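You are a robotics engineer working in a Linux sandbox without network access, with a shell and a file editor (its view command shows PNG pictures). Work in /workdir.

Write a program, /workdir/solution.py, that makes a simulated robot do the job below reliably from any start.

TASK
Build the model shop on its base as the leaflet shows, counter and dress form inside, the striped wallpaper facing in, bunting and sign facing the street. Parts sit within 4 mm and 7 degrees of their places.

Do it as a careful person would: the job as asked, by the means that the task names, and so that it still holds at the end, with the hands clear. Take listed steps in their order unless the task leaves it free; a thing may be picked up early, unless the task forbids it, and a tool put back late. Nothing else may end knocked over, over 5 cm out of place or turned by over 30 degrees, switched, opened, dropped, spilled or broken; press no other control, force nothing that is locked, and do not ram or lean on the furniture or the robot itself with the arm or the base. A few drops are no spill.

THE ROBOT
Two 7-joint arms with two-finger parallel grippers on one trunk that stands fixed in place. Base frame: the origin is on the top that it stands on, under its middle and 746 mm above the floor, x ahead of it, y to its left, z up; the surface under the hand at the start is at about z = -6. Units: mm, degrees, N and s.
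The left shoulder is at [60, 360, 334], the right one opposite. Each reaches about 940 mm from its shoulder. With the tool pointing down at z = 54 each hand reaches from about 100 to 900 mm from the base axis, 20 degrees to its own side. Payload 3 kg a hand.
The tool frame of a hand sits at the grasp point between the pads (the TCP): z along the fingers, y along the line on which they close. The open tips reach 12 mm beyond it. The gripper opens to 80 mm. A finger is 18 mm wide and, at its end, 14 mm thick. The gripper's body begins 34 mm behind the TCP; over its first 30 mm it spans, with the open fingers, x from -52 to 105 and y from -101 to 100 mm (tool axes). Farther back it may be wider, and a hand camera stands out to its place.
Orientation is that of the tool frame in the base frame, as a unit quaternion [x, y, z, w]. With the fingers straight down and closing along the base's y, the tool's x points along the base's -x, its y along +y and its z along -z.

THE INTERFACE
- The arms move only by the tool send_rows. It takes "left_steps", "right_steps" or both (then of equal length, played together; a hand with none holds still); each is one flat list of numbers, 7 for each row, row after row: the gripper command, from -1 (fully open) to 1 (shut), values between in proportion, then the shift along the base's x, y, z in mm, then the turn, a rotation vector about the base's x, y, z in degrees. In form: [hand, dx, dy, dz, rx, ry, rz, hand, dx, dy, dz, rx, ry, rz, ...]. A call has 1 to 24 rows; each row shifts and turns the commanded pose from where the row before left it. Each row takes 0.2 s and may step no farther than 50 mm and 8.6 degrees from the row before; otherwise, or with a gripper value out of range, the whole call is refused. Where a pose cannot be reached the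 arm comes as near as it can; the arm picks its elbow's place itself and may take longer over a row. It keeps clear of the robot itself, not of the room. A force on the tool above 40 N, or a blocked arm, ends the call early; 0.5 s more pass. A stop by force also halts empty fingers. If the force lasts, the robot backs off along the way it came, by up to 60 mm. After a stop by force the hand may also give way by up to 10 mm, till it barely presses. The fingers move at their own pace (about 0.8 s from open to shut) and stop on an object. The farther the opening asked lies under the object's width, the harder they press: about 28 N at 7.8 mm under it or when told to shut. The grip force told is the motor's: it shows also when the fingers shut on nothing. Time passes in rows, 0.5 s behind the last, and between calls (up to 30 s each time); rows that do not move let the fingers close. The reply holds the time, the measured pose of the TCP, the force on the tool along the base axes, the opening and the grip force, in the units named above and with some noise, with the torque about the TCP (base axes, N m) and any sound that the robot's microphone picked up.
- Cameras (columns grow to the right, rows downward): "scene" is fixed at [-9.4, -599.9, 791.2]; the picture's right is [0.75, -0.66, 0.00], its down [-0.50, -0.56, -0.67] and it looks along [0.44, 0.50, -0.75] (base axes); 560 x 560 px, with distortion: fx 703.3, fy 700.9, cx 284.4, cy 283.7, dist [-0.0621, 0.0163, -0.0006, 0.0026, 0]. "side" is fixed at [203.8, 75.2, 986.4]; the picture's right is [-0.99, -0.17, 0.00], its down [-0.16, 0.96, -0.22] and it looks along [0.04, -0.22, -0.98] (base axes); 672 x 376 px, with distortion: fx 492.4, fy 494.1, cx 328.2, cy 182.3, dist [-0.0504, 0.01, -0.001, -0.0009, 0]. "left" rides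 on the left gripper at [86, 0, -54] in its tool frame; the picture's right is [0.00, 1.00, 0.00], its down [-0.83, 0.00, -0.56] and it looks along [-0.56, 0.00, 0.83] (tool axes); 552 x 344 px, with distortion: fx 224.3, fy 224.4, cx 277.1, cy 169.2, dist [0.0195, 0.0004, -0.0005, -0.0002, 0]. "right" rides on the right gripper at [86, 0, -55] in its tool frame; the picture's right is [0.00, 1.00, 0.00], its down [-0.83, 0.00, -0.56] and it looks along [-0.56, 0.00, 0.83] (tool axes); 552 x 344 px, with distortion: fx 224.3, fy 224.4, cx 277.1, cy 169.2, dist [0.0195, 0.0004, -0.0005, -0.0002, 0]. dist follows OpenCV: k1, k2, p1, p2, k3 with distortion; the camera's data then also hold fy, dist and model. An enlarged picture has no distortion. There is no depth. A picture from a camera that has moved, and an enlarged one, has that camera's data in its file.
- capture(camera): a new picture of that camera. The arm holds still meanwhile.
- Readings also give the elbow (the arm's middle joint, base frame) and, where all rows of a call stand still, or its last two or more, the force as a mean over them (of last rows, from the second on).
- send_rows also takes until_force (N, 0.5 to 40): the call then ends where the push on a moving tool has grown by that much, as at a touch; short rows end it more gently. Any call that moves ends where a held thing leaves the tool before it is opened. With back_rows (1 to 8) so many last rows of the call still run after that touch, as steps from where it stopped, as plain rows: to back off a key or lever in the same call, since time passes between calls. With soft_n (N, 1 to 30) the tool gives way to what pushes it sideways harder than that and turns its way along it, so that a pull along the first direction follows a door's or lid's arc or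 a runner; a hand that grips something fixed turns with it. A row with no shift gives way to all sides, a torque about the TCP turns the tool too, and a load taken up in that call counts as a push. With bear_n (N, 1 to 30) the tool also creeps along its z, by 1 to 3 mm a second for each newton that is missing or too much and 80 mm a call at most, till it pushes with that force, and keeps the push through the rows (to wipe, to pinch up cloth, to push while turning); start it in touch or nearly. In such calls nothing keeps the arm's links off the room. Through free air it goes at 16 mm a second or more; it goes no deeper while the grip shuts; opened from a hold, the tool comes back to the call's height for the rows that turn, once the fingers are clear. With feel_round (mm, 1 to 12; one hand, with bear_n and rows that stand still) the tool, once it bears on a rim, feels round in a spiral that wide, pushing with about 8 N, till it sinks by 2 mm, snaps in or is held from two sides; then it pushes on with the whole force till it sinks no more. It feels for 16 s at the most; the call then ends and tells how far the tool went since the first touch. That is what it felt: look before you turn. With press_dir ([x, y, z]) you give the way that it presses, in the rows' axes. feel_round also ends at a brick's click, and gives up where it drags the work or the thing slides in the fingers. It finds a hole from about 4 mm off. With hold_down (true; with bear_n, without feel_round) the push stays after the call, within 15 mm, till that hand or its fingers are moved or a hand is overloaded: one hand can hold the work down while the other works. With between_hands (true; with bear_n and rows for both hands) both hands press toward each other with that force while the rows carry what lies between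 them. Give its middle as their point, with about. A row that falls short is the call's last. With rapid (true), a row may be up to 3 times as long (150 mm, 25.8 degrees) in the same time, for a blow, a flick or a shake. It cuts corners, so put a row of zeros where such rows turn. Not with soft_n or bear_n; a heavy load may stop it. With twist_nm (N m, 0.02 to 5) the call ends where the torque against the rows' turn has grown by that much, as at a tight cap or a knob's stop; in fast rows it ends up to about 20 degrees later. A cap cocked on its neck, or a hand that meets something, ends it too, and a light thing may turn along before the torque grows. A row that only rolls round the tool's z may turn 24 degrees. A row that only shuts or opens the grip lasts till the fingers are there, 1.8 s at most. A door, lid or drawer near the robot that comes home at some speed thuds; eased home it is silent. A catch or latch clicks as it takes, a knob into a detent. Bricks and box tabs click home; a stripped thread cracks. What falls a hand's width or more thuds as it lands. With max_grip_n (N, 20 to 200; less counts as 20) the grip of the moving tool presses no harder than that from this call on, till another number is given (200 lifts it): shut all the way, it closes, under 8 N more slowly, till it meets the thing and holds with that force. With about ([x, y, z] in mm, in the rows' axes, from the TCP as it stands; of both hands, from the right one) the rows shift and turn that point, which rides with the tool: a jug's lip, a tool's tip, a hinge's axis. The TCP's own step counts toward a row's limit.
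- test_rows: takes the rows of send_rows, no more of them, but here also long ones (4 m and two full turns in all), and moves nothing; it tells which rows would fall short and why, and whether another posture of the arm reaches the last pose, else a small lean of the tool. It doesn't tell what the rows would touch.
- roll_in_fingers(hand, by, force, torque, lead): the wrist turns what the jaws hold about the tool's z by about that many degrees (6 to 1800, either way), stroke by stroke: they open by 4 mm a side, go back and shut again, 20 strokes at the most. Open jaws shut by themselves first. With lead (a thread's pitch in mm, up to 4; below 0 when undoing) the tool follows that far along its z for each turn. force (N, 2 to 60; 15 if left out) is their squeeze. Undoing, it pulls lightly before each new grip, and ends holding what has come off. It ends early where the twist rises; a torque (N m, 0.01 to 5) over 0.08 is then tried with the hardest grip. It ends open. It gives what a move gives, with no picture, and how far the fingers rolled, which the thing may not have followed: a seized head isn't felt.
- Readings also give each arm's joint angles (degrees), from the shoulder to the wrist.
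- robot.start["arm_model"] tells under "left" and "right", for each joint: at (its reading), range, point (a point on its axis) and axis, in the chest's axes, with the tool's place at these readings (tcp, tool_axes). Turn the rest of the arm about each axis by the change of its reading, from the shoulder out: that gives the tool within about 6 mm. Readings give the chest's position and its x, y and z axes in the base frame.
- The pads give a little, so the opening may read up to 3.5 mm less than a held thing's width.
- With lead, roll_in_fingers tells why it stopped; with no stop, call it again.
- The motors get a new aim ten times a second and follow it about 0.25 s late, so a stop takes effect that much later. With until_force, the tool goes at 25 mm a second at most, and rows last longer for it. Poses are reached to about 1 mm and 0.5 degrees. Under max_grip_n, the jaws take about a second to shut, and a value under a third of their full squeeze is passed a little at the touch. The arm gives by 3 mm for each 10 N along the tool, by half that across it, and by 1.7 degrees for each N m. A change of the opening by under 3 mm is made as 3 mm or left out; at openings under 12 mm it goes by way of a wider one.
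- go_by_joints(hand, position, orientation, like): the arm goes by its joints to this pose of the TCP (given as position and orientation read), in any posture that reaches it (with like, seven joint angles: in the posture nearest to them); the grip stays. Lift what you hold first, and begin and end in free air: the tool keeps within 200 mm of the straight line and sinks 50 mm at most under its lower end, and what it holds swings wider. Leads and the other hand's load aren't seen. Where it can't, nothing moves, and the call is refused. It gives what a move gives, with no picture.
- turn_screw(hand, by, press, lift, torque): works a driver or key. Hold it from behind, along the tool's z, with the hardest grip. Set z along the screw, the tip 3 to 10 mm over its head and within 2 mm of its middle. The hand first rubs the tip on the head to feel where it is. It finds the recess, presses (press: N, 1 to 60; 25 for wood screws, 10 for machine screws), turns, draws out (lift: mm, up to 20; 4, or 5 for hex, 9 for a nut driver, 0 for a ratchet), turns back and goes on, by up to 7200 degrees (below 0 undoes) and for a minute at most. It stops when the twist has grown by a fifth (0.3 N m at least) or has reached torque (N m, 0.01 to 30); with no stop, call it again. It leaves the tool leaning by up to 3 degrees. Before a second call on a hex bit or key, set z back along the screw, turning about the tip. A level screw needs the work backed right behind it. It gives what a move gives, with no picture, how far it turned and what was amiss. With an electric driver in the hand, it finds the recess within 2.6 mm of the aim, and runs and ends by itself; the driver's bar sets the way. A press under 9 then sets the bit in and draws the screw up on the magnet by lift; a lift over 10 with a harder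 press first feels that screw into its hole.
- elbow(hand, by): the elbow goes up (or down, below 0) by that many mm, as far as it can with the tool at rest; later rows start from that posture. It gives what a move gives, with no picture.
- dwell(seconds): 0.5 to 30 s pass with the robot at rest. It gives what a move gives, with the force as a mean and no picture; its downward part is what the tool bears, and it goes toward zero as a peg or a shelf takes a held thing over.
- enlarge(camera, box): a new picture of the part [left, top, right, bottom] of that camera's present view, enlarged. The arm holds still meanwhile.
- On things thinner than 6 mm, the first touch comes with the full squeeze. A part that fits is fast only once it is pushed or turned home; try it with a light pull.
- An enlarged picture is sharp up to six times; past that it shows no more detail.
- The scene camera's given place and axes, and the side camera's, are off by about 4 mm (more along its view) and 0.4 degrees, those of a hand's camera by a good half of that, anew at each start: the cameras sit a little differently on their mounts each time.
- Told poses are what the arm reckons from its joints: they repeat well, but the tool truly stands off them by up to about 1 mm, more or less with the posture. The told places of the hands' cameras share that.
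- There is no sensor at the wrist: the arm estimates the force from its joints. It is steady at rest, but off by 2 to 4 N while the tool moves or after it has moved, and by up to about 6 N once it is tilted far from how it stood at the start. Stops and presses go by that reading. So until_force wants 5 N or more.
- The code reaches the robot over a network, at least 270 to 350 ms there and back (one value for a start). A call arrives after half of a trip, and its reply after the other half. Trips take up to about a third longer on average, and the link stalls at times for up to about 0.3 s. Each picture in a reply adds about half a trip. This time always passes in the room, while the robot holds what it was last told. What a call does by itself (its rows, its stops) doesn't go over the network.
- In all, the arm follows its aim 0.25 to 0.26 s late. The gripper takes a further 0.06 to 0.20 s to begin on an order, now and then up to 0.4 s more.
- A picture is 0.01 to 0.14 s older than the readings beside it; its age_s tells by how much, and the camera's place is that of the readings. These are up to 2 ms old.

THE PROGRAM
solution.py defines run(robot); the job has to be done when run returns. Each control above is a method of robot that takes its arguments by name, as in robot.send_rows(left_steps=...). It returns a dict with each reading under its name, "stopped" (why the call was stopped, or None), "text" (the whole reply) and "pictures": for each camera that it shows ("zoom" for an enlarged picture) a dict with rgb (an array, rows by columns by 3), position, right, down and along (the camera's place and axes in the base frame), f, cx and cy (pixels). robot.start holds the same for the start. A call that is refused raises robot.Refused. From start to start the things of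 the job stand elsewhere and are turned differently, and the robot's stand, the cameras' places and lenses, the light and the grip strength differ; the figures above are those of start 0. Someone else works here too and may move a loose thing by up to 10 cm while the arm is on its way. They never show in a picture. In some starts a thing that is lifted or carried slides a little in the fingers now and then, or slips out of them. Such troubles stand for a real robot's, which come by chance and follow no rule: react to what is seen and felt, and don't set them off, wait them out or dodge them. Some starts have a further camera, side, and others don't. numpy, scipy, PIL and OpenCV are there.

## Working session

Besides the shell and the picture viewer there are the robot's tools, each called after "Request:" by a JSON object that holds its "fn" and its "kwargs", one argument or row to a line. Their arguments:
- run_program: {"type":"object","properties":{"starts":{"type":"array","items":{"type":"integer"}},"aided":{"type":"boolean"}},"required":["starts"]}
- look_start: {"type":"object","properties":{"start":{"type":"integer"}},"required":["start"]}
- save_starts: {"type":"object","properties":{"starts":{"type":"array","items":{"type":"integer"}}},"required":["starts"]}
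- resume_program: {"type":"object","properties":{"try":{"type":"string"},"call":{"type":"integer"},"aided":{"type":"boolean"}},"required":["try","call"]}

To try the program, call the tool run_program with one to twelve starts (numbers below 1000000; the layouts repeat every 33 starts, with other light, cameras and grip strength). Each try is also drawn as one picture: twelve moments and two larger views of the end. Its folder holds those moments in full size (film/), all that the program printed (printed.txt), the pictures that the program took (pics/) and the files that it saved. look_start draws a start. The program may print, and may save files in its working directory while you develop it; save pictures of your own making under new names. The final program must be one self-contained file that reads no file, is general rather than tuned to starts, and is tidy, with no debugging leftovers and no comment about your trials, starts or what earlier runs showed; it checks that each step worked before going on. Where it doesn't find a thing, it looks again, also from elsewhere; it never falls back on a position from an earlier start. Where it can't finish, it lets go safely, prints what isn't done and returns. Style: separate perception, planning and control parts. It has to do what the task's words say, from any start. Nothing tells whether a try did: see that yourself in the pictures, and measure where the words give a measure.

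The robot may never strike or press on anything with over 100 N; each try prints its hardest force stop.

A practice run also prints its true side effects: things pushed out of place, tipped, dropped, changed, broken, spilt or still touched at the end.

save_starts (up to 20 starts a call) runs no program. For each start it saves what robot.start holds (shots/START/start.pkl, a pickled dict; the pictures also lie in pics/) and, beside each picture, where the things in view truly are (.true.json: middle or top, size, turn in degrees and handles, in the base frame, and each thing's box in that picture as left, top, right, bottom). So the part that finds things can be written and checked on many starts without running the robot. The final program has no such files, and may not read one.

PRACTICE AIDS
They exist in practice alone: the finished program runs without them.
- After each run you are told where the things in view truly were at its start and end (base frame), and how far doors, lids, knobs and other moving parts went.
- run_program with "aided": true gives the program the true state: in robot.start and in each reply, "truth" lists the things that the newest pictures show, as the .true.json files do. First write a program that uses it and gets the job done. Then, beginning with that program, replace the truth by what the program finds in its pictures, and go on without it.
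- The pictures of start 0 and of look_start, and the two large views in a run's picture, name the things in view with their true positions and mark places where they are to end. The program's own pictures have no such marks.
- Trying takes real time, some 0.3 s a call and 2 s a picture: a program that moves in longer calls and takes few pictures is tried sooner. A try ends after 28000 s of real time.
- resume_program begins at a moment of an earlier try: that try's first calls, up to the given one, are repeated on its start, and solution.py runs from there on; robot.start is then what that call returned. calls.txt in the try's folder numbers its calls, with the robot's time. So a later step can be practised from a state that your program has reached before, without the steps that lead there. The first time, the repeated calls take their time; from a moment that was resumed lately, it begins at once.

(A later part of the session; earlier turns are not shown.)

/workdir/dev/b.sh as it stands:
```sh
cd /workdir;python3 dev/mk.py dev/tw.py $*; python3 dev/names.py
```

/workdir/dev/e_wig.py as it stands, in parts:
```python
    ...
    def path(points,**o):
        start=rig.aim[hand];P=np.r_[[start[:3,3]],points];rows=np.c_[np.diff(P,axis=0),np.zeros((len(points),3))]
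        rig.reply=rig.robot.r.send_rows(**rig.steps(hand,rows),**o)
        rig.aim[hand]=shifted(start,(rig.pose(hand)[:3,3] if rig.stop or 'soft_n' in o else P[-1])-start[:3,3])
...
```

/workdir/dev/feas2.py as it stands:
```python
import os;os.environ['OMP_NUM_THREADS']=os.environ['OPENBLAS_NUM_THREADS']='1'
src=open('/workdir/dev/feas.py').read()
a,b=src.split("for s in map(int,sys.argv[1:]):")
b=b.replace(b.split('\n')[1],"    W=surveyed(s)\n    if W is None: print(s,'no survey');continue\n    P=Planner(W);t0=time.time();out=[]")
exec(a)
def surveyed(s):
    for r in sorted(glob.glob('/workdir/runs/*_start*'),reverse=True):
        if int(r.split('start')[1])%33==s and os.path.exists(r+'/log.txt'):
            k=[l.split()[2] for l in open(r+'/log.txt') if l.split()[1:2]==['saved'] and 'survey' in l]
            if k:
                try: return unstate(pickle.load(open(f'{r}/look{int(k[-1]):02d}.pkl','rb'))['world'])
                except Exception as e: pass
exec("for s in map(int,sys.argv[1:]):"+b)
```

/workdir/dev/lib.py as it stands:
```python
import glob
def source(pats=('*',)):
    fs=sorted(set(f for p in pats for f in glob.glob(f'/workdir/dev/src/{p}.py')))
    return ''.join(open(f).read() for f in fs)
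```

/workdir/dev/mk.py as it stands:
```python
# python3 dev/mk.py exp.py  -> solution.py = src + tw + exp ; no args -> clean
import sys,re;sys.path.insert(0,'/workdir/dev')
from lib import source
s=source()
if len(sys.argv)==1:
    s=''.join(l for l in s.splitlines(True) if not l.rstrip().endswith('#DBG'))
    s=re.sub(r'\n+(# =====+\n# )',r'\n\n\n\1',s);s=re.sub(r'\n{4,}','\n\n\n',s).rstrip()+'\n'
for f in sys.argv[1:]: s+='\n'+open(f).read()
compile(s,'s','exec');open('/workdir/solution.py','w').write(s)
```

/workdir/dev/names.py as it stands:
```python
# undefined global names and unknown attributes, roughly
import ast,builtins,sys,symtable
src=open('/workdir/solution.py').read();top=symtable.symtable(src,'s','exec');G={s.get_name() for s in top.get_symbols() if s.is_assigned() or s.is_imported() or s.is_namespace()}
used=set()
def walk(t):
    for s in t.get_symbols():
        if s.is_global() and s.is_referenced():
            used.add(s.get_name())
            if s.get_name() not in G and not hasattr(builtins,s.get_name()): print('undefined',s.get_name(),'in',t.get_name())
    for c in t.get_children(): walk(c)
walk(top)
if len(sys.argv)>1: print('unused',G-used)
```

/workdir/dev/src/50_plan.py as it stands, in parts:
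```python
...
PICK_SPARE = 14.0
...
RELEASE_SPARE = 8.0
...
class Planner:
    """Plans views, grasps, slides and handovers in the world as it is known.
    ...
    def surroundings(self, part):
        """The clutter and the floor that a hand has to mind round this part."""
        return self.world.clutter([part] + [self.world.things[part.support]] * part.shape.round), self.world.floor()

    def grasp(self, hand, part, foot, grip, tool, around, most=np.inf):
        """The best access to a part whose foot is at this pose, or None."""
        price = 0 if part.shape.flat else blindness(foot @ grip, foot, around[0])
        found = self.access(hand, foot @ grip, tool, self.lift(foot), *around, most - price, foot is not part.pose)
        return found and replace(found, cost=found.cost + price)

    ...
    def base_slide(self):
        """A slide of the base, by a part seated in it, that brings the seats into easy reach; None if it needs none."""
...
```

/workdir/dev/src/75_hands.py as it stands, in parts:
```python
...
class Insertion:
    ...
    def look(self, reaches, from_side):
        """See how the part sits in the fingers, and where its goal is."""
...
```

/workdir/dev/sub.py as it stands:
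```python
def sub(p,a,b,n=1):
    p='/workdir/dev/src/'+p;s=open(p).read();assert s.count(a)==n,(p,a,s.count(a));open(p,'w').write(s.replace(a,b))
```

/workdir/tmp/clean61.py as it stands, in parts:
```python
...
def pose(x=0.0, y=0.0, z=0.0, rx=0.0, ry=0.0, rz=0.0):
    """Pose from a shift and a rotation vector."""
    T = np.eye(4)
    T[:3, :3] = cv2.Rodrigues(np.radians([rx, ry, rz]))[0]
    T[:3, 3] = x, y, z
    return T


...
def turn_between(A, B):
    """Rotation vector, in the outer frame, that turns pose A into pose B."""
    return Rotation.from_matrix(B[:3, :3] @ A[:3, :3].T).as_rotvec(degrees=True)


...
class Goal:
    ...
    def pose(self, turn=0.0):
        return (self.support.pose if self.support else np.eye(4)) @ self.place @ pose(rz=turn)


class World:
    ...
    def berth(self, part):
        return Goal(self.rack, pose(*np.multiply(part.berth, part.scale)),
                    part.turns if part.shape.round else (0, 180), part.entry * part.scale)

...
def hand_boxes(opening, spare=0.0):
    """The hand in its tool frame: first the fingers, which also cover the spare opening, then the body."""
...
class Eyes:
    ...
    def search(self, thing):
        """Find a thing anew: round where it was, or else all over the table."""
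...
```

View /workdir/tmp/m.png

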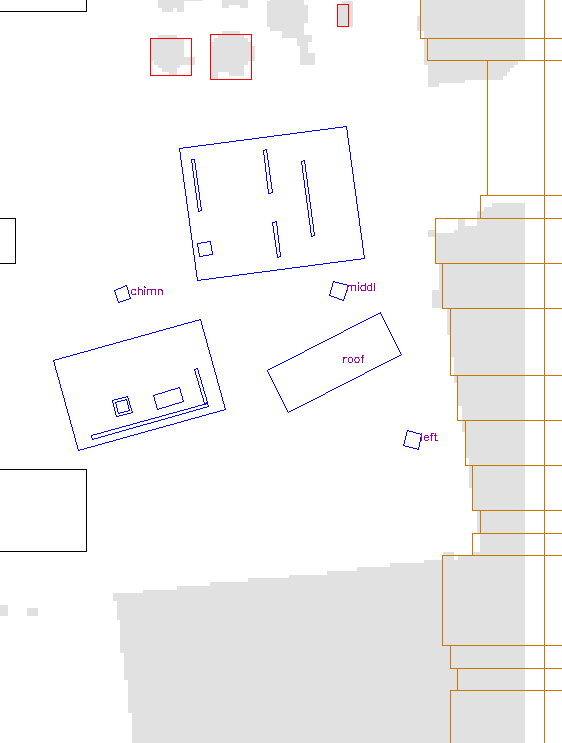

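```bash
cd /workdir && grep -n "def reach_cost" -A12 dev/src/50_plan.py | head -16; cat dev/feas.py; (timeout 560 python3 dev/feas2.py $(seq 0 2 32) > tmp/fa_old.txt & timeout 560 python3 dev/feas2.py $(seq 1 2 31) > tmp/fb_old.txt; wait); sort -n tmp/fa_old.txt tmp/fb_old.txt | cut -c1-200
```

```text
229:    def reach_cost(self, part, foot, enough, most):
230-        """How awkward it is to hold the part at this pose; exact only between enough and most."""
231-        around, spare = self.surroundings(part), PICK_SPARE if foot is part.pose else RELEASE_SPARE
232-        for lean in LEANS:
233-            if most > max(enough, (lean / 22) ** 2):
234-                for (price, grip, width), hand in itertools.product(grips(part, lean), OTHER):
235-                    tool = hand_boxes(width, spare)
236-                    found = most > enough and self.grasp(hand, part, foot, grip, tool, around, most - price)
237-                    most = min(most, price + found.cost) if found else most
238-        return most
239-
240-    def hemmed_in(self):
241-        """The loose parts that would be hard to take up once the shop has grown."""
import os;os.environ['OMP_NUM_THREADS']=os.environ['OPENBLAS_NUM_THREADS']='1'
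exec(open('/workdir/dev/env.py').read())
L=lambda q:f"{q.pick.hand[0]}{np.degrees(np.arcsin(-q.grip[2,0])):.0f}/{q.pick.cost:.1f}+{q.place.cost:.1f}"
def LV(a,T=None):
    q=a.above
    for P_ in (shifted(a.target,a.lift/3),a.target)+(() if T is None else tuple(T)):
        Q=postures(a.hand,P_);q=Q[travel(Q,q).argmin()];yield round(float(leverage(q)))
def aside(p,*a):
    w=P.set_aside(p,*a)
    if w: p.pose=w[0].goal.pose(w[0].turn);out.append(f'aside({p.name} {L(w[0])})')
    else: out.append(f'NOASIDE({p.name})')
    return bool(w)
def slide(r):
    t=r.thing
    for b in r.blockers: aside(b,Boxes(r.way@t.box().poses,np.repeat(t.box().halves,len(r.way),0)))
    q=P.pulls(replace(r,blockers=[]))
    if q: out.append('pull '+q[0].pick.hand[0]+str(min(list(LV(q[0].pick,r.way@inverse(r.way[0])@q[0].pick.target))[1:])))
    B=t.pose;W.move(t,r.way[-1]);out.append(f'slide {t.name}{(t.pose-B)[:2,3].round()}{turn_between(B,t.pose)[2]:.0f}')
for s in map(int,sys.argv[1:]):
    T=truth(s);W=World();fill_world(W,T,max([t['centre'][0] for t in T if t['name']!='shop leaflet'])+65);P=Planner(W);t0=time.time();out=[]
    for p in W.parts:
        if p.pose is None: p.pose=W.seated_pose(p);continue
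        pl=P.plans(p,W.seat(p))
        if (not pl or pl[0].cost>9) and not p.berth:
            if not aside(p) and (r:=P.freeing_slide(p)): slide(r)
            pl=P.plans(p,W.seat(p))
        if pl:
            u,v=list(LV(pl[0].pick))[-1],list(LV(pl[0].place))[-1]
            if min(u,v)<280: out.append(f'<{p.name} {u} {v}>')
            if pl[0].cost>6: out.append(f"{p.name}:{L(pl[0])}")
        else: out.append(f"{p.name.upper()}:NONE(seat {P.reach_cost(p,W.seated_pose(p),0,20):.1f})")
        p.pose=W.seated_pose(p);p.carrier=p.support
        if p.name=='counter':
            out.append(f'[{P.awkwardness(W.base.pose,40):.1f}]');t1=time.time();r=P.base_slide()
            if r: slide(r);out.append(f'->{P.awkwardness(W.base.pose,40):.1f} {time.time()-t1:.0f}s')
            for b in P.hemmed_in(): out.append('hem');aside(b)
    print(s,f'{time.time()-t0:.0f}s',' '.join(out),flush=True)
0 7s [0.6]
1 19s aside(counter r-12/1.0+0.2) [40.1] pull l760 slide base[100.  25.]-75 ->1.4 7s <dress form 205 335> <chimney 134 348> chimney:r-22/4.4+0.8 <left pot 263 316> <middle pot 229 332> middle pot:r-40
2 11s [11.1] pull l543 slide base[25. 75.]-90 ->1.4 4s
3 13s aside(counter r-58/5.0+3.0) [4.0] pull l600 slide base[-25.  50.]-105 ->0.9 5s
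4 9s [1.4]
5 25s aside(counter r-22/2.0+0.2) [36.7] pull l503 slide base[75. 25.]105 ->1.5 10s <left wall 256 618> <gate 260 655> <sign 556 278> sign:r-12/0.7+5.3
6 18s [20.3] pull l832 slide base[25.  0.]-75 ->1.6 5s <dress form 185 313> aside(left pot r-40/4.3+1.8) middle pot:r-40/1.6+2.2
7 17s [5.2] pull r388 slide base[25. 25.]15 ->1.6 9s left pot:l40/2.0+1.3 middle pot:l30/2.0+1.9
8 50s [8.4] pull l632 slide base[ 0. 50.]-120 ->1.5 7s NOASIDE(roof) pull r418 slide roof[-27. -22.]0 aside(left pot l-12/1.6+0.2)
9 12s aside(counter r-50/2.8+1.9) [4.4] pull l823 slide base[25. 25.]-60 ->0.7 4s <middle pot 313 271> middle pot:r30/0.4+4.0
10 15s <counter 274 262> counter:r30/0.9+4.2 [3.7] pull l813 slide base[50. 50.]15 ->1.3 6s aside(chimney r-58/2.7+3.2) middle pot:r30/2.1+3.1
11 7s [3.1] <roof 203 429> roof:r-12/3.2+1.2 left pot:r-40/1.8+2.0 middle pot:l30/2.0+2.5
12 23s [5.4] pull r388 slide base[25.  0.]-105 ->1.3 12s aside(middle pot l-12/0.7+0.2)
13 11s [4.0] pull l586 slide base[0. 0.]-105 ->1.0 5s hem aside(roof r0/0.2+0.5)
14 25s <counter 173 335> [7.2] aside(roof r12/0.6+0.6) pull l789 slide base[50.  0.]-90 ->1.8 17s aside(chimney r-30/4.6+1.9) left pot:l30/3.3+0.9 middle pot:r30/1.1+3.1
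15 6s [1.9]
16 17s aside(counter r-30/4.3+2.0) [45.2] pull l732 slide base[100.  50.]90 ->1.4 6s
17 22s [25.5] aside(roof r0/0.5+0.2) pull l778 slide base[75. 50.]-60 ->1.8 11s hem aside(left pot l30/1.2+0.5) <dress form 212 299> dress form:r-22/3.6+0.7 middle pot:r-40/1.6+1.9
18 10s [1.8] <stand 218 561>
19 31s [37.7] aside(roof r0/0.7+0.2) pull r285 slide base[125.  75.]120 ->1.3 15s <stand 205 399> stand:r30/6.0+0.4 <dress form 255 436> <window 260 411> lamp:l22/0.4+5.6 <left pot 203 328> middle pot
20 12s [3.2] <left wall 185 553> left wall:l-12/3.7+1.7 <right wall 269 482> aside(left pot l22/1.6+0.3)
21 13s [3.8] pull l621 slide base[-25.   0.]-105 ->1.0 7s left pot:l30/4.4+0.6
22 46s [4.0] pull l560 slide base[ 0. 75.]-90 ->1.1 7s NOASIDE(roof) pull r507 slide roof[-14. -32.]0
23 11s [2.3]
24 12s [2.9] <dress form 232 383> roof:r-22/1.9+4.0 aside(chimney r-40/5.8+1.9) aside(left pot r40/10.3+0.5) <left pot 263 571>
25 8s [1.7] <sign 274 528>
26 14s [27.4] pull l502 slide base[ 0. 25.]-120 ->1.2 5s hem aside(middle pot r-58/4.7+1.9)
27 14s [4.0] aside(roof r0/0.6+0.5) pull l647 slide base[ 50. -25.]-75 ->0.9 7s hem aside(chimney l12/2.4+0.3)
28 22s aside(counter r0/0.5+0.5) <counter 166 837> counter:l12/6.9+3.0 [43.0] aside(dress form l0/0.6+0.4) aside(roof r0/3.5+0.3) pull l693 slide base[ 25. 150.]-15 ->0.9 13s <roof 356 275> roof:r-22/
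29 11s [2.8] hem aside(roof l0/0.6+0.5) middle pot:l30/2.2+2.1
30 16s [4.2] pull r409 slide base[ 0. 25.]90 ->1.5 9s
31 15s [5.0] aside(roof r0/0.5+0.2) pull l663 slide base[50. 25.]-60 ->1.2 7s <lamp 274 599>
32 8s [1.3] <left wall 274 656> <gate 245 608> aside(middle pot l0/1.6+0.4)
```

```bash
cd /workdir && cat > tmp/t.py <<'E'
import sys;sys.path.insert(0,'/workdir/dev')
from sub import sub
sub('50_plan.py','''        """How awkward it is to hold the part at this pose; exact only between enough and most."""
        around, spare = self.surroundings(part), PICK_SPARE if foot is part.pose else RELEASE_SPARE
''','''        """How awkward it is to hold the part at this pose; exact only between enough and most.

        A panel cannot be stood down on its way, so it needs a grip that also takes it out of the rack.
        """
        around, spare = self.surroundings(part), PICK_SPARE if foot is part.pose else RELEASE_SPARE
        racked = part.shape.flat and part.carrier
''')
sub('50_plan.py','''                    most = min(most, price + found.cost) if found else most
''','''                    if found and racked:
                        found = self.grasp(hand, part, part.pose, grip, hand_boxes(width, PICK_SPARE), around) and found
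                    most = min(most, price + found.cost) if found else most
''')
E
python3 tmp/t.py; (timeout 560 python3 dev/feas2.py $(seq 0 2 32) > tmp/fa.txt & timeout 560 python3 dev/feas2.py $(seq 1 2 31) > tmp/fb.txt; wait); diff <(sort -n tmp/fa_old.txt tmp/fb_old.txt | sed -E 's/ [0-9]+s//g') <(sort -n tmp/fa.txt tmp/fb.txt | sed -E 's/ [0-9]+s//g') | cut -c1-220; grep -c NONE tmp/fa.txt tmp/fb.txt
cat > tmp/t.py <<'E'
exec(open('/workdir/dev/env.py').read())
W=look('/workdir/runs/067_start221/look05.pkl')[0]
p=W.things['right wall'];p.pose=W.berth(p).pose();p.carrier='rack';p.hold=None
s=Planner(W).base_slide();print(s and ((s.way[-1]-s.way[0])[:2,3],turn_between(s.way[0],s.way[-1]),s.handle.name))
E
python3 tmp/t.py
```

```text
20c20
< 19 [37.7] aside(roof r0/0.7+0.2) pull r285 slide base[125.  75.]120 ->1.3 <stand 205 399> stand:r30/6.0+0.4 <dress form 255 436> <window 260 411> lamp:l22/0.4+5.6 <left pot 203 328> middle pot:r30/1.8+1.9
---
> 19 [41.2] aside(roof r0/0.7+0.2) pull r285 slide base[125.  75.]120 ->1.3 <stand 205 399> stand:r30/6.0+0.4 <dress form 255 436> <window 260 411> lamp:l22/0.4+5.6 <left pot 203 328> middle pot:r30/1.8+1.9
24c24
< 23 [2.3]
---
> 23 [5.0] aside(chimney r-22/0.6+0.5) pull l610 slide base[50. 50.]-45 ->0.3
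tmp/fa.txt:0
tmp/fb.txt:0
(array([75.,  0.]), array([  0.,  -0., -75.]), 'long wall')
```

```bash
cd /workdir && bash dev/b.sh
```

```text
(no output)
```

Request:
{"fn": "run_program", "kwargs": {
  "starts": [254,222,223,224,225,226],
  "aided": true
}}

```text
start 254: the program ran to its end; ended at 1534 s after 881 calls; force stops 0; side effects: none; picture: runs/068_start254/film.png
truly, at the start (base frame, mm): shop base middle [186.0, -192.0, 2.0], turned -164.0 degrees; shop counter middle [298.0, -310.0, 11.0], turned -1.0 degrees; dress form stand middle [569.0, 64.0, 18.0], turned -149.0 degrees; dress form middle [393.0, -325.0, 12.0], turned -115.0 degrees; long shop wall middle [464.0, 63.0, 42.0], turned -82.0 degrees; short shop wall middle [314.0, 90.0, 42.0], turned -82.0 degrees; short shop wall middle [375.0, 2.0, 42.0], turned -82.0 degrees; gate panel middle [362.0, 92.0, 42.0], turned -82.0 degrees; window panel middle [416.0, 56.0, 42.0], turned -82.0 degrees; shop roof middle [446.0, -162.0, 4.0], turned 27.0 degrees; shop sign middle [268.0, 73.0, 18.0], turned -82.0 degrees; chimney middle [164.0, -71.0, 12.0], turned 20.0 degrees; rose pot middle [452.0, -66.0, 11.0], turned 155.0 degrees; rose pot middle [551.0, -265.0, 11.0], turned -3.0 degrees; street lamp middle [280.0, -12.0, 45.0], turned -82.0 degrees; book cover middle [380.0, -549.0, 8.0], turned -84.0 degrees
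truly, at the end (base frame, mm): shop base middle [260.0, -192.0, 2.0], turned 124.0 degrees; shop counter middle [255.0, -234.0, 16.0], turned -56.0 degrees; dress form stand middle [226.0, -179.0, 23.0], turned -122.0 degrees; dress form middle [226.0, -179.0, 49.0], turned -87.0 degrees; long shop wall middle [219.0, -220.0, 42.0], turned 124.0 degrees; short shop wall middle [284.0, -270.0, 42.0], turned 33.0 degrees; short shop wall middle [197.0, -140.0, 42.0], turned -146.0 degrees; gate panel middle [292.0, -233.0, 42.0], turned 124.0 degrees; window panel middle [246.0, -165.0, 42.0], turned 124.0 degrees; shop roof middle [241.0, -205.0, 88.0], turned 123.0 degrees; shop sign middle [262.0, -206.0, 106.0], turned 124.0 degrees; chimney middle [199.0, -161.0, 106.0], turned -56.0 degrees; rose pot middle [303.0, -186.0, 16.0], turned -147.0 degrees; rose pot middle [339.0, -240.0, 16.0], turned -114.0 degrees; street lamp middle [248.0, -99.0, 45.0], turned -176.0 degrees; spacer strip middle [292.0, -707.0, 6.0], turned 6.0 degrees
BAD [] 0

start 222: the program ran to its end; ended at 1320 s after 762 calls; force stops 0; side effects: none; picture: runs/068_start222/film.png
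truly, at the start (base frame, mm): shop base middle [301.0, -247.0, 6.0], turned -89.0 degrees; shop counter middle [73.0, -219.0, 15.0], turned -146.0 degrees; dress form stand middle [485.0, -210.0, 21.0], turned 161.0 degrees; dress form middle [329.0, -404.0, 16.0], turned -125.0 degrees; long shop wall middle [458.0, 30.0, 45.0], turned -75.0 degrees; short shop wall middle [311.0, 38.0, 45.0], turned -75.0 degrees; short shop wall middle [381.0, -39.0, 45.0], turned -75.0 degrees; gate panel middle [357.0, 45.0, 45.0], turned -75.0 degrees; window panel middle [413.0, 18.0, 45.0], turned -75.0 degrees; shop roof middle [467.0, -327.0, 8.0], turned 44.0 degrees; shop sign middle [269.0, 16.0, 21.0], turned -75.0 degrees; chimney middle [147.0, -494.0, 16.0], turned 146.0 degrees; rose pot middle [191.0, -168.0, 15.0], turned 65.0 degrees; rose pot middle [150.0, -450.0, 15.0], turned 163.0 degrees; street lamp middle [291.0, -64.0, 48.0], turned -75.0 degrees; book page middle [382.0, -610.0, 12.0], turned -90.0 degrees
truly, at the end (base frame, mm): shop base middle [352.0, -247.0, 6.0], turned -147.0 degrees; shop counter middle [392.0, -253.0, 20.0], turned -147.0 degrees; dress form stand middle [339.0, -280.0, 27.0], turned 122.0 degrees; dress form middle [339.0, -280.0, 52.0], turned -134.0 degrees; long shop wall middle [378.0, -288.0, 45.0], turned -147.0 degrees; short shop wall middle [428.0, -225.0, 45.0], turned 122.0 degrees; short shop wall middle [301.0, -307.0, 45.0], turned -57.0 degrees; gate panel middle [392.0, -218.0, 45.0], turned -147.0 degrees; window panel middle [325.0, -260.0, 45.0], turned -147.0 degrees; shop roof middle [365.0, -267.0, 90.0], turned -147.0 degrees; shop sign middle [367.0, -246.0, 107.0], turned -147.0 degrees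; chimney middle [323.0, -306.0, 107.0], turned -56.0 degrees; rose pot middle [399.0, -172.0, 20.0], turned 123.0 degrees; rose pot middle [347.0, -206.0, 20.0], turned -44.0 degrees; street lamp middle [263.0, -258.0, 48.0], turned 47.0 degrees; spacer strip middle [195.0, -713.0, 11.0], turned 0.0 degrees
BAD [] 0

start 223: the program ran to its end; ended at 974 s after 601 calls; force stops 0; side effects: none; picture: runs/068_start223/film.png
truly, at the start (base frame, mm): shop base middle [165.0, -135.0, 6.0], turned 173.0 degrees; shop counter middle [257.0, -370.0, 14.0], turned -67.0 degrees; dress form stand middle [460.0, -277.0, 20.0], turned -120.0 degrees; dress form middle [328.0, -267.0, 15.0], turned -174.0 degrees; long shop wall middle [406.0, 88.0, 41.0], turned -92.0 degrees; short shop wall middle [281.0, 134.0, 41.0], turned -92.0 degrees; short shop wall middle [320.0, 48.0, 41.0], turned -92.0 degrees; gate panel middle [323.0, 128.0, 41.0], turned -92.0 degrees; window panel middle [364.0, 89.0, 41.0], turned -92.0 degrees; shop roof middle [422.0, -123.0, 8.0], turned 7.0 degrees; shop sign middle [239.0, 126.0, 20.0], turned -92.0 degrees; chimney middle [358.0, -338.0, 14.0], turned -170.0 degrees; rose pot middle [252.0, -283.0, 14.0], turned 33.0 degrees; rose pot middle [307.0, -325.0, 14.0], turned 90.0 degrees; street lamp middle [236.0, 51.0, 44.0], turned -92.0 degrees; shop leaflet middle [675.0, -78.0, 129.0], turned -87.0 degrees
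truly, at the end (base frame, mm): shop base middle [166.0, -133.0, 6.0], turned 173.0 degrees; shop counter middle [191.0, -160.0, 19.0], turned -7.0 degrees; dress form stand middle [138.0, -149.0, 24.0], turned -163.0 degrees; dress form middle [138.0, -149.0, 47.0], turned 146.0 degrees; long shop wall middle [161.0, -177.0, 41.0], turned 173.0 degrees; short shop wall middle [231.0, -162.0, 41.0], turned 83.0 degrees; short shop wall middle [96.0, -146.0, 41.0], turned -97.0 degrees; gate panel middle [211.0, -136.0, 41.0], turned 173.0 degrees; window panel middle [141.0, -127.0, 41.0], turned 173.0 degrees; shop roof middle [164.0, -153.0, 81.0], turned 173.0 degrees; shop sign middle [177.0, -139.0, 97.0], turned 173.0 degrees; chimney middle [112.0, -156.0, 96.0], turned 173.0 degrees; rose pot middle [187.0, -102.0, 18.0], turned 83.0 degrees; rose pot middle [242.0, -108.0, 18.0], turned 88.0 degrees; street lamp middle [98.0, -90.0, 44.0], turned -97.0 degrees; spacer strip middle [224.0, -723.0, 11.0], turned 3.0 degrees
BAD [] 0

start 224: the program ran to its end; ended at 1198 s after 695 calls; force stops 0; side effects: none; picture: runs/068_start224/film.png
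truly, at the start (base frame, mm): shop base middle [180.0, -155.0, 3.0], turned -75.0 degrees; shop counter middle [321.0, -336.0, 12.0], turned -125.0 degrees; dress form stand middle [476.0, -111.0, 18.0], turned 5.0 degrees; dress form middle [315.0, -147.0, 13.0], turned -99.0 degrees; long shop wall middle [430.0, 97.0, 42.0], turned -76.0 degrees; short shop wall middle [285.0, 109.0, 42.0], turned -76.0 degrees; short shop wall middle [352.0, 30.0, 42.0], turned -76.0 degrees; gate panel middle [331.0, 115.0, 42.0], turned -76.0 degrees; window panel middle [385.0, 86.0, 42.0], turned -76.0 degrees; shop roof middle [473.0, -276.0, 5.0], turned 84.0 degrees; shop sign middle [242.0, 88.0, 18.0], turned -76.0 degrees; chimney middle [320.0, -90.0, 12.0], turned 19.0 degrees; rose pot middle [342.0, -258.0, 11.0], turned -95.0 degrees; rose pot middle [163.0, -318.0, 11.0], turned 176.0 degrees; street lamp middle [262.0, 8.0, 45.0], turned -76.0 degrees; book page middle [346.0, -555.0, 10.0], turned -95.0 degrees
truly, at the end (base frame, mm): shop base middle [180.0, -131.0, 3.0], turned 169.0 degrees; shop counter middle [205.0, -163.0, 17.0], turned 169.0 degrees; dress form stand middle [148.0, -146.0, 23.0], turned -16.0 degrees; dress form middle [148.0, -146.0, 48.0], turned -129.0 degrees; long shop wall middle [171.0, -179.0, 42.0], turned 169.0 degrees; short shop wall middle [249.0, -167.0, 42.0], turned 79.0 degrees; short shop wall middle [102.0, -140.0, 42.0], turned -101.0 degrees; gate panel middle [229.0, -137.0, 42.0], turned 169.0 degrees; window panel middle [153.0, -122.0, 42.0], turned 169.0 degrees; shop roof middle [176.0, -153.0, 86.0], turned 169.0 degrees; shop sign middle [191.0, -140.0, 103.0], turned 169.0 degrees; chimney middle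 [118.0, -153.0, 103.0], turned 79.0 degrees; rose pot middle [205.0, -98.0, 16.0], turned -47.0 degrees; rose pot middle [265.0, -110.0, 16.0], turned -67.0 degrees; street lamp middle [108.0, -78.0, 45.0], turned -146.0 degrees; book back board middle [279.0, -740.0, 19.0], turned -95.0 degrees
BAD [] 0

start 225: the program ran to its end; ended at 1769 s after 983 calls; force stops 0; side effects: none; picture: runs/068_start225/film.png
truly, at the start (base frame, mm): shop base middle [285.0, -164.0, 6.0], turned -94.0 degrees; shop counter middle [245.0, -387.0, 15.0], turned 135.0 degrees; dress form stand middle [362.0, -387.0, 21.0], turned -66.0 degrees; dress form middle [410.0, -290.0, 15.0], turned -42.0 degrees; long shop wall middle [461.0, 21.0, 44.0], turned -118.0 degrees; short shop wall middle [361.0, 128.0, 44.0], turned -118.0 degrees; short shop wall middle [358.0, 25.0, 44.0], turned -118.0 degrees; gate panel middle [400.0, 101.0, 44.0], turned -118.0 degrees; window panel middle [421.0, 43.0, 44.0], turned -118.0 degrees; shop roof middle [448.0, -174.0, 8.0], turned 147.0 degrees; shop sign middle [316.0, 141.0, 21.0], turned -118.0 degrees; chimney middle [201.0, -314.0, 15.0], turned -103.0 degrees; rose pot middle [172.0, -155.0, 14.0], turned 53.0 degrees; rose pot middle [179.0, -97.0, 14.0], turned 54.0 degrees; street lamp middle [277.0, 68.0, 47.0], turned -118.0 degrees; book page middle [351.0, -551.0, 12.0], turned -94.0 degrees
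truly, at the end (base frame, mm): shop base middle [335.0, -157.0, 6.0], turned -168.0 degrees; shop counter middle [371.0, -176.0, 20.0], turned 12.0 degrees; dress form stand middle [311.0, -183.0, 26.0], turned 131.0 degrees; dress form middle [311.0, -184.0, 51.0], turned -86.0 degrees; long shop wall middle [346.0, -204.0, 44.0], turned -168.0 degrees; short shop wall middle [413.0, -163.0, 44.0], turned 102.0 degrees; short shop wall middle [267.0, -195.0, 44.0], turned -78.0 degrees; gate panel middle [383.0, -144.0, 44.0], turned -168.0 degrees; window panel middle [306.0, -160.0, 44.0], turned -168.0 degrees; shop roof middle [340.0, -180.0, 89.0], turned -167.0 degrees; shop sign middle [349.0, -161.0, 106.0], turned -168.0 degrees; chimney middle [288.0, -202.0, 105.0], turned -77.0 degrees; rose pot middle [406.0, -104.0, 19.0], turned 17.0 degrees; rose pot middle [346.0, -117.0, 19.0], turned 55.0 degrees; street lamp middle [249.0, -136.0, 47.0], turned -168.0 degrees; book back board middle [291.0, -737.0, 22.0], turned -94.0 degrees
BAD [] 0

start 226: the program ran to its end; ended at 1341 s after 785 calls; force stops 0; side effects: none; picture: runs/068_start226/film.png
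truly, at the start (base frame, mm): shop base middle [239.0, -374.0, 1.0], turned 173.0 degrees; shop counter middle [460.0, -564.0, 10.0], turned 145.0 degrees; dress form stand middle [112.0, -154.0, 16.0], turned 155.0 degrees; dress form middle [250.0, -269.0, 10.0], turned -25.0 degrees; long shop wall middle [478.0, -133.0, 39.0], turned -114.0 degrees; short shop wall middle [371.0, -36.0, 39.0], turned -114.0 degrees; short shop wall middle [375.0, -138.0, 39.0], turned -114.0 degrees; gate panel middle [410.0, -59.0, 39.0], turned -114.0 degrees; window panel middle [436.0, -115.0, 39.0], turned -114.0 degrees; shop roof middle [367.0, -267.0, 3.0], turned -7.0 degrees; shop sign middle [325.0, -27.0, 16.0], turned -114.0 degrees; chimney middle [94.0, -501.0, 10.0], turned 174.0 degrees; rose pot middle [329.0, -514.0, 9.0], turned -120.0 degrees; rose pot middle [374.0, -336.0, 9.0], turned 131.0 degrees; street lamp middle [292.0, -101.0, 42.0], turned -114.0 degrees; book page middle [354.0, -719.0, 7.0], turned -95.0 degrees
truly, at the end (base frame, mm): shop base middle [261.0, -225.0, 1.0], turned 160.0 degrees; shop counter middle [281.0, -261.0, 15.0], turned -20.0 degrees; dress form stand middle [228.0, -235.0, 21.0], turned 177.0 degrees; dress form middle [228.0, -234.0, 45.0], turned -26.0 degrees; long shop wall middle [245.0, -270.0, 39.0], turned 160.0 degrees; short shop wall middle [323.0, -272.0, 39.0], turned 70.0 degrees; short shop wall middle [184.0, -221.0, 39.0], turned -110.0 degrees; gate panel middle [308.0, -239.0, 39.0], turned 160.0 degrees; window panel middle [236.0, -213.0, 39.0], turned 160.0 degrees; shop roof middle [254.0, -247.0, 83.0], turned 160.0 degrees; shop sign middle [271.0, -235.0, 100.0], turned 160.0 degrees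; chimney middle [198.0, -237.0, 100.0], turned -20.0 degrees; rose pot middle [291.0, -198.0, 14.0], turned -44.0 degrees; rose pot middle [348.0, -218.0, 14.0], turned 177.0 degrees; street lamp middle [200.0, -162.0, 42.0], turned -20.0 degrees; book cover middle [262.0, -711.0, 7.0], turned -95.0 degrees
BAD [('dress form', [-0.6, -0.6, -1.3], 6, 0)] 1
```

```bash
cd /workdir && grep -n "def report" -A22 dev/tw.py | cut -c1-220; grep -h "END" runs/0[3-6]*/log.txt | python3 -c "
import sys,re,collections
D=collections.defaultdict(collections.Counter)
for l in sys.stdin:
    m=re.search(r'END (.*) \[(.*)\] (\S+) (\S+)',l)
    if m: D[m[1]][int(float(m[3]))]+=1
for k,v in D.items(): print(k,sorted(v.items()))
"; grep -n "dress\|_sta" runs/068_start226/log.txt | cut -c1-170; grep -A32 "==== dress form.*stand" runs/068_start226/log.txt | grep -v fit | cut -c1-150 | head -20
```

```text
113:def report(b,robot):
114-    W=b.world
115-    if not robot.start.get('truth'): return
116-    try:
117-        b.hands.withdraw();b.mover.park('right');robot.seen.clear()
118-        for hd in (90,-90):
119-            b.eyes.aim('left',W.base.at(z=30)[:3,3],(yaw_of(W.base.pose)+hd,0,300));keep(f'end{hd}',b.rig.look('left',W.base.corners(60)))
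120-    except Trouble as e: note('report',e)
121-    T=list(robot.seen.values());t=[t for t in T if t['name']=='shop base'][0];s=W.base.scale
122-    B=pose(*t['centre'],rz=t['yaw'])@pose(z=7*s);V=World();V.set_scale(s);V.base.pose=B;bad=[]
123-    for p in V.parts:
124-        p.pose=V.seated_pose(p);c=p.at(z=p.shape.top/2)[:3,3];C=[t for t in T if t['name']==NAMES[p.name]]
125-        if not C: note('END',p.name,'unseen');continue
126-        t=min(C,key=lambda t:norm(t['centre']-c));d=(t['centre']-c)@B[:3,:3];dy=min(abs(wrap(t['yaw']-yaw_of(B)-a)) for a in p.turns)*(not p.shape.round)
127-        note('END',p.name,d.round(1),t['tilt'],dy)
128-        if norm(d)>2.6 or t['tilt']>4 or dy>4: bad.append((p.name,d.round(1).tolist(),t['tilt'],round(dy)))
129-    print('BAD',bad[:2],len(bad))
130-def EXPERIMENT(*a): pass
counter [(0, 118)]
stand [(0, 116), (90, 2)]
dress form [(0, 114), (5, 1), (6, 2), (90, 1)]
long wall [(0, 100), (1, 6), (2, 5), (3, 2), (4, 4), (92, 1)]
left wall [(0, 109), (1, 5), (4, 1), (10, 3)]
right wall [(0, 105), (1, 7), (3, 1), (4, 1), (10, 3), (102, 1)]
window [(0, 100), (1, 13), (10, 3), (20, 1), (30, 1)]
gate [(0, 105), (1, 7), (2, 5), (10, 1)]
roof [(0, 117), (13, 1)]
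chimney [(0, 117), (13, 1)]
sign [(0, 116), (45, 1), (90, 1)]
lamp [(0, 117), (24, 1)]
left pot [(0, 118)]
middle pot [(0, 117), (81, 1)]
12:   128 sighted dress form 1.112 0.381 [ 0.6  0.4 -0.2] tilt 0
55:   334 ==== dress form left 1.388 lean 0.0 to None
60:   356   fit 020_dress_form 0.74/127 [ 0.03 -0.22  0.4  -0.01 -0.   -0.  ] true-est [ 0.5  0.7 -0.6] tilt 0
61:   359   fit 021_dress_form 0.61/267 [ 0.1  -0.01  0.48  0.02 -0.02 -0.  ] true-est [ 0.4  0.7 -0.6] tilt 0
62:   362   fit 022_dress_form 0.65/276 [ 0.5   0.54  0.74  0.07 -0.06  0.  ] true-est [-0.1  0.1 -0.9] tilt 0
65:   374   fit 023_dress_form 0.74/119 [ 0.03  0.06  0.96  0.17  1.07 -0.  ] true-est [-0.6 -0.3 -0.8] tilt 1
66:   386   fit 024_dress_form 0.73/336 [-0.23  0.01  0.15  0.11 -0.   -0.   -0.98  0.13  0.34 -0.73  0.36  0.11] true-est [-0.7 -0.4 -0.9] tilt 1
67:   386   fit 025_dress_form 0.73/336 [-0.23  0.01  0.15  0.11 -0.   -0.   -0.98  0.13  0.34 -0.73  0.36  0.11] true-est [-0.7 -0.4 -0.9] tilt 1
68:   386   fit 026_dress_form 0.73/336 [-0.23  0.01  0.15  0.11 -0.   -0.   -0.98  0.13  0.34 -0.73  0.36  0.11] true-est [-0.7 -0.4 -0.9] tilt 1
70:   404   fit 027_dress_form 0.72/119 [-0.28 -0.02  0.13 -0.1  -0.5  -0.  ] true-est [-1.  -0.9 -0.6] tilt 1
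73:   413   fit 028_dress_form 0.75/128 [-0.55 -1.04  0.57 -0.   -0.01  0.  ] true-est [-0.4  0.  -0.7] tilt 0
74:   413   fit 029_dress_form 0.84/134 [ 0.09  0.61  0.84  1.05 -0.33  0.  ] true-est [-0.7 -0.2 -1. ] tilt 0
75:   413 confirm dress form 0.836
102:   588   fit 043_stand 0.77/109 [ 0.89 -0.52  0.66 -0.01 -0.01 -0.  ] true-est [-0.  -0.  -0.2] tilt 0
103:   591   fit 044_stand 0.72/198 [-0.4   0.13  0.14 -0.   -0.02 -0.  ] true-est [ 0.4 -0.2  0.4] tilt 0
104:   594   fit 045_stand 0.70/195 [-0.31  0.17 -0.01  0.03 -0.01  0.  ] true-est [ 0.7 -0.3  0.5] tilt 0
107:   606   fit 046_stand 0.83/98 [-0.66  0.15  0.34 -0.23 -1.43 -0.  ] true-est [-0.6 -0.6  0.7] tilt 0
109:   616   fit 048_stand 0.75/98 [-0.3   0.04  0.18 -0.03 -0.7   0.  ] true-est [-0.1 -0.1 -0.1] tilt 1
116:   629   fit 051_stand 0.81/88 [-0.05 -0.16  0.05 -0.29 -0.5   0.  ] true-est [-0.2  0.4  0.4] tilt 0
118:   629 ==== dress form left 1.659 lean 0.0 to stand
119:   634   fit 052_dress_form 0.68/131 [ 0.43  0.18  0.72  0.01 -0.02  0.  ] true-est [-0.9 -0.1 -0.9] tilt 0
120:   637   fit 053_dress_form 0.66/266 [-0.1  -0.03  0.54  0.02 -0.04  0.  ] true-est [-0.8 -0.1 -0.7] tilt 0
121:   640   fit 054_dress_form 0.82/268 [ 0.24  0.68  0.89  0.12 -0.05  0.  ] true-est [-1.  -0.8 -1. ] tilt 0
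124:   652   fit 055_dress_form 0.75/120 [ 0.01  0.42  1.08 -0.09  0.47  0.  ] true-est [-0.4 -0.5 -0.4] tilt 0
126:   661   fit 057_dress_form 0.71/120 [-0.39  0.02  0.22 -0.   -0.36  0.  ] true-est [-0.2 -1.  -0.2] tilt 0
132:   670   fit 059_dress_form 0.74/120 [ 0.02  0.    0.   -0.1   0.16 -0.  ] true-est [-0.2 -1.7 -0.3] tilt 0
137:   683   fit 062_dress_form 0.90/119 [ 0.04 -0.5   0.19  4.79 -0.28  0.  ] true-est [ 0.6 -0.4 -0.9] tilt 6
138:   683 confirm dress form 0.902
223:   943   fit 109_stand 0.72/27 [ 0.03 -0.16  0.03  0.42  0.07  0.  ] true-est [ 0.1 -0.6  0.4] tilt 0
225:   943   fit 110_dress_form 0.84/95 [-0.62 -0.01 -0.24  4.96 -0.17  0.  ] true-est [-0.  -0.4 -0.5] tilt 6
226:   943   fit 111_dress_form 0.89/133 [-0.28  0.39 -0.49  6.08  0.3   0.  ] true-est [ 0.4 -0.5 -0.2] tilt 6
227:   943 confirm dress form 0.89
396:  1335 END dress form [-0.6 -0.6 -1.3] 6 0.0
   629 ==== dress form left 1.659 lean 0.0 to stand
   644 shut 15.7 18.313 [-1.  -0.3  0.1]
   644 lift
   666   REPLY send_rows ['stopped in row 7 (left hand): the fo']
   666   goon 14.79
   667   REPLY send_rows ['stopped in row 5 (left hand): the fo']
   667 pushed 0 6.0 14.69 [-0.48  0.71] lever 680
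   678   REPLY send_rows ['stopped in row 21 (left hand): the f']
   678 pushed 1 6.0 0.593 [-0.58  0.97] lever 679
   683 confirm dress form 0.902
   683 ==== long wall left 1.491 lean 12.0 to base
   701 shut 4.1 4.069 [-2.3 -1.   0. ]
   701 lift
   723   REPLY send_rows ['stopped in row 14 (left hand): the f']
   723 pushed 0 6.0 0.1 [ 0.   -0.01] lever 676
```

```bash
cd /workdir && cat > tmp/t.py <<'E'
import glob,re,numpy as np
R=[]
for f in sorted(glob.glob('runs/0[3-6]*/log.txt')):
    t=open(f).read();m=re.search(r'END dress form \[(.*)\] (\S+)',t)
    i=t.rfind('to stand\n')
    if not m or i<0: continue
    s=t[i:];s=s[:s.find('====')]
    p=re.findall(r'pushed (\d) \S+ (\S+) \[(.*?)\]',s);c=re.findall(r'dress_form (\S+) \[(.*?)\].*tilt (\d+)',s);sc=re.findall(r'calibrated \S+ \d (\S+)',t)
    if not p or not c: continue
    v=np.array(c[-1][1].split(),float)
    R.append((int(float(m[2])),round(float(np.hypot(*v[3:5])),1),round(float(np.hypot(*map(float,p[-1][2].split()))),2),p[-1][0],p[-1][1],c[-1][2],sc[-1] if sc else '',f[5:18]))
for r in sorted(R,reverse=True)[:12]: print(r)
print(np.percentile([r[2] for r in R],[25,50,75,90,97]))
E
python3 tmp/t.py; grep -h "dress_form.*tilt [3-9]$" runs/0[0-2]*/log.txt | awk '{print $NF}' | sort | uniq -c;  grep -h "END dress" runs/0[0-2]*/log.txt | awk '{print $(NF-1)}' | sort | uniq -c
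```

```text
(6, 4.8, 1.13, '1', '0.593', '6', '1.017', '068_start226/')
(0, 1.2, 1.06, '0', '-0.288', '0', '1.039', '052_start130/')
(0, 1.2, 0.9, '0', '-0.545', '0', '0.977', '041_start83/l')
(0, 1.2, 0.71, '0', '-0.238', '0', '0.964', '044_start107/')
(0, 1.2, 0.7, '0', '-0.103', '0', '1.084', '064_start202/')
(0, 1.2, 0.66, '0', '0.133', '0', '1.017', '039_start30/l')
(0, 1.1, 1.52, '0', '-0.1', '0', '0.925', '033_start18/l')
(0, 1.1, 1.31, '0', '-0.095', '0', '1.032', '039_start24/l')
(0, 1.1, 1.21, '0', '-0.7', '0', '1.067', '052_start128/')
(0, 1.1, 1.16, '0', '0.225', '0', '0.954', '065_start208/')
(0, 1.1, 1.14, '0', '-0.465', '0', '0.955', '060_start142/')
(0, 1.1, 1.06, '0', '-0.82', '0', '0.975', '063_start212/')
[0.55 0.78 0.98 1.1  1.21]
      1 6
     27 0
      1 1
      1 6
```

```bash
cd /workdir && for f in $(grep -l "END dress form .*\] [3-9] " runs/*/log.txt); do echo $f $(grep "END dress" $f) scale $(grep calibrated $f | tail -1 | awk '{print $5}'); grep "dress_form.*tilt [3-9]" $f | cut -c1-130 | head -3;  done; grep -n "def fit_pose" -A32 dev/src/32_edges.py
```

```text
runs/024_start13/log.txt 548 END dress form [ 0.6 -1.3 -1. ] 6 0.0 scale 1.01
   382   fit 046_dress_form 0.37/122 [ 0.26 -0.62 -0.4   1.4  -0.09  0.  ] true-est [ 0.4  0.9 -0.7] tilt 6
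runs/034_start19/log.txt 3775 END dress form [-0.3 1.4 -1. ] 5 0.0 scale 0.99
runs/041_start85/log.txt 4930 END dress form [-0.5 -0.1 -0.8] 6 0.0 scale 0.985
  2658   fit 123_dress_form 0.78/76 [-0.11 -0.23 -0.64  1.21 -2.2   0.  ] true-est [-1.2  0.   0.3] tilt 5
  2658   fit 124_dress_form 0.68/112 [ 0.77 -0.2  -0.83  1.38 -5.08  0.  ] true-est [-1.2  0.   0.5] tilt 5
  2658   fit 125_dress_form 0.77/105 [ 0.05  0.28 -0.49  3.2  -3.41  0.  ] true-est [-1.4 -0.   0.2] tilt 5
runs/068_start226/log.txt 1335 END dress form [-0.6 -0.6 -1.3] 6 0.0 scale 1.017
   683   fit 062_dress_form 0.90/119 [ 0.04 -0.5   0.19  4.79 -0.28  0.  ] true-est [ 0.6 -0.4 -0.9] tilt 6
   943   fit 110_dress_form 0.84/95 [-0.62 -0.01 -0.24  4.96 -0.17  0.  ] true-est [-0.  -0.4 -0.5] tilt 6
   943   fit 111_dress_form 0.89/133 [-0.28  0.39 -0.49  6.08  0.3   0.  ] true-est [ 0.4 -0.5 -0.2] tilt 6
190:def fit_pose(thing, pictures, sigmas, blockers, reaches, frame, shake=0.0):
191-    """Refine a thing's pose.
192-
193-    sigmas: x, y, z, rx, ry, rz in the frame; shake: how far off the places of the pictures but the first may be.
194-    """
195-    start = inverse(frame) @ thing.pose
196-    spin = start[:3, 2] * thing.shape.round
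197-    shaken = [(picture, picture.told) for picture in pictures[1:] if shake]
198-
199-    def place(values):
200-        thing.pose = frame @ pose(*values[:3], *(values[3:6] - spin * (spin @ values[3:6]))) @ start
201-        for (picture, told), error in zip(shaken, values[6:].reshape(-1, 3)):
202-            picture.told = shifted(told, error)
203-
204-    sigmas = np.r_[np.maximum(sigmas, 1e-4), np.full(3 * len(shaken), shake)]
205-    fit = fit_edges([(thing, picture, blockers) for picture in pictures], place, sigmas, reaches)
206-    for picture, told in shaken:
207-        picture.told = told
208-    return fit
209-
210-
211-def fit_standing(thing, pictures, blockers, reaches):
212-    """Refine the pose of a thing that rests on a level; height and tilt take up the arm's own errors."""
213-    return fit_pose(thing, pictures, (3, 3, 0.8, 0.1, 0.1, 3), blockers, reaches, pose(*thing.pose[:3, 3]))
214-
215-
216-def fit_held(part, tool, pictures, sigmas, blockers, reaches, sags=(0,), swings=(0,)):
217-    """Refine the pose of a held part, which may have sagged and swung between the pads, and rolled if it is round."""
218-    pads = tool @ pose(z=PAD_MIDDLE, ry=np.degrees(np.arctan2(tool[2, 0], tool[2, 2])))
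219-    deepest = min(tool_gap(blockers, part.box(), part.pose), 0) - 2
220-    slips = [pose(z=-sag, ry=swing) for sag, swing in itertools.product(sags, swings)]
221-    slips += [pose(rx=roll) for roll in (-6, 6, -13, 13) if part.shape.round]
222-    guesses, found = [pads @ slip @ inverse(pads) @ part.pose for slip in slips] + [tool @ part.hold.first], []
```

```bash
cd /workdir && python3 dev/lg.py '068_*' | grep -E "^#|LOST|DROP|rescue|handover|blocked|not " | cut -c1-200; python3 dev/mk.py && python3 dev/names.py; wc -l solution.py; grep -n '.\{121,\}' solution.py; grep -n -i -E "DBG|note\(|HOOK|truth|shot\(|open\(|imwrite|pickle|trial[s ]|earlier run|start [0-9]|TODO" solution.py; grep -n "print(" solution.py; python3 -m pyflakes solution.py 2>&1 | head; cp solution.py tmp/clean69.py; rm -rf dev/src_bak69; cp -r dev/src dev/src_bak69
```

```text
# 068_start222
181 counter left 6 L22.0: <UNREACHED left hand would fall short: row 6 (row 6: the arm would meet the robot's body; s> <left hand does not reach [ 72. -219. 30.]>
# 068_start223
# 068_start224
362 left pot left 7.2 L40 to None: [015_lef 0.84/130 (-2,-1,-2 t0)] ^388 S p-1 [023_lef 0.38/88 (3,3,-1 t0)] <left pot LOST> w7 c8 E:left 0.97 t0
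# 068_start225
 CAL (2,-4,5 t0) <right camera does not show base clearly> CAL (0,-1,5 t0) c4 E:left 0.94 t0
528 chimney left 3.6 L22 to None: ^555 DROP590 <chimney LOST> w8 c9 E:chim 1.04 t87
647 stand left 1.9 L12.0: ^669 DROP680 <stand LOST> w10 c11 E:stan 0.72 t62 c12 E:stan 0.36 t154 (-125,-146,-81 t64) c13 E:stan 0.44 t21 (-12,8,-8 t64) c14 E:stan 0.34 t113 (-107,-80,2 t64)
824 rescue stand left 8.4 14.1 [ 0. 4. 24.]: ^869
872 rescue-lay stand: w15 c16 E:stan 1.01 t90
954 rescue stand left 3.6 14.1 [ 0. 7. -2.]: ^985
989 handover stand right 6.2:
1254 window left 1.9 L0.0: ^1271 [094_win 0.60/56 (0,0,-9 t0)] <blocked at 17.95> <window does not go home> S
1449 rescue chimney right 3.1 16.4 [10. 0. 1.]: ^1465
1469 handover chimney left 3.5:
# 068_start226
# 068_start254
959 left pot right 3.1 L30.0: ^983 DROP990 <left pot LOST> w7 c8 E:left 0.97 t84
1049 rescue left pot left 3.3 20.1 [0. 7. 2.]: ^1079
1083 handover left pot right 10.5: REF
1175 left pot left 3.1 L30.0: ^1200 DROP1204 <left pot LOST> w9 c10 E:left 1.01 t84
1265 rescue left pot right 2.4 20.1 [ 0. 7. -1.]: ^1291
1295 handover left pot left 6.9:
2784 solution.py
977:                lower = (trial := heights(tipped, places, overlap)) < high
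1019:            trials = np.repeat([poses[:count] @ middle], 10, 0)
1020:            nudges = self.random.normal(0, 0.7 * blur, (9, trials.shape[1], 6)) * freedom
1022:            trials[1:, :, :3, :3] = turns.reshape(9, -1, 3, 3) @ trials[1:, :, :3, :3]
1023:            trials[1:, :, :3, 3] += nudges[..., :3]
1024:            trials = trials @ inverse(middle)
1025:            scores = self.likeness(thing, trials.reshape(-1, 4, 4), evidence, blur).reshape(10, -1)
1026:            order = ranking(scores.max(0), (trials[0] @ middle)[:, :3, 3])
1027:            poses, scores = trials[scores.argmax(0)[order], order], scores.max(0)[order]
2783:        print(f"Not done, since {trouble}. Not seated: {missing or 'none that is known of'}.")
python3.13: No module named pyflakes
```

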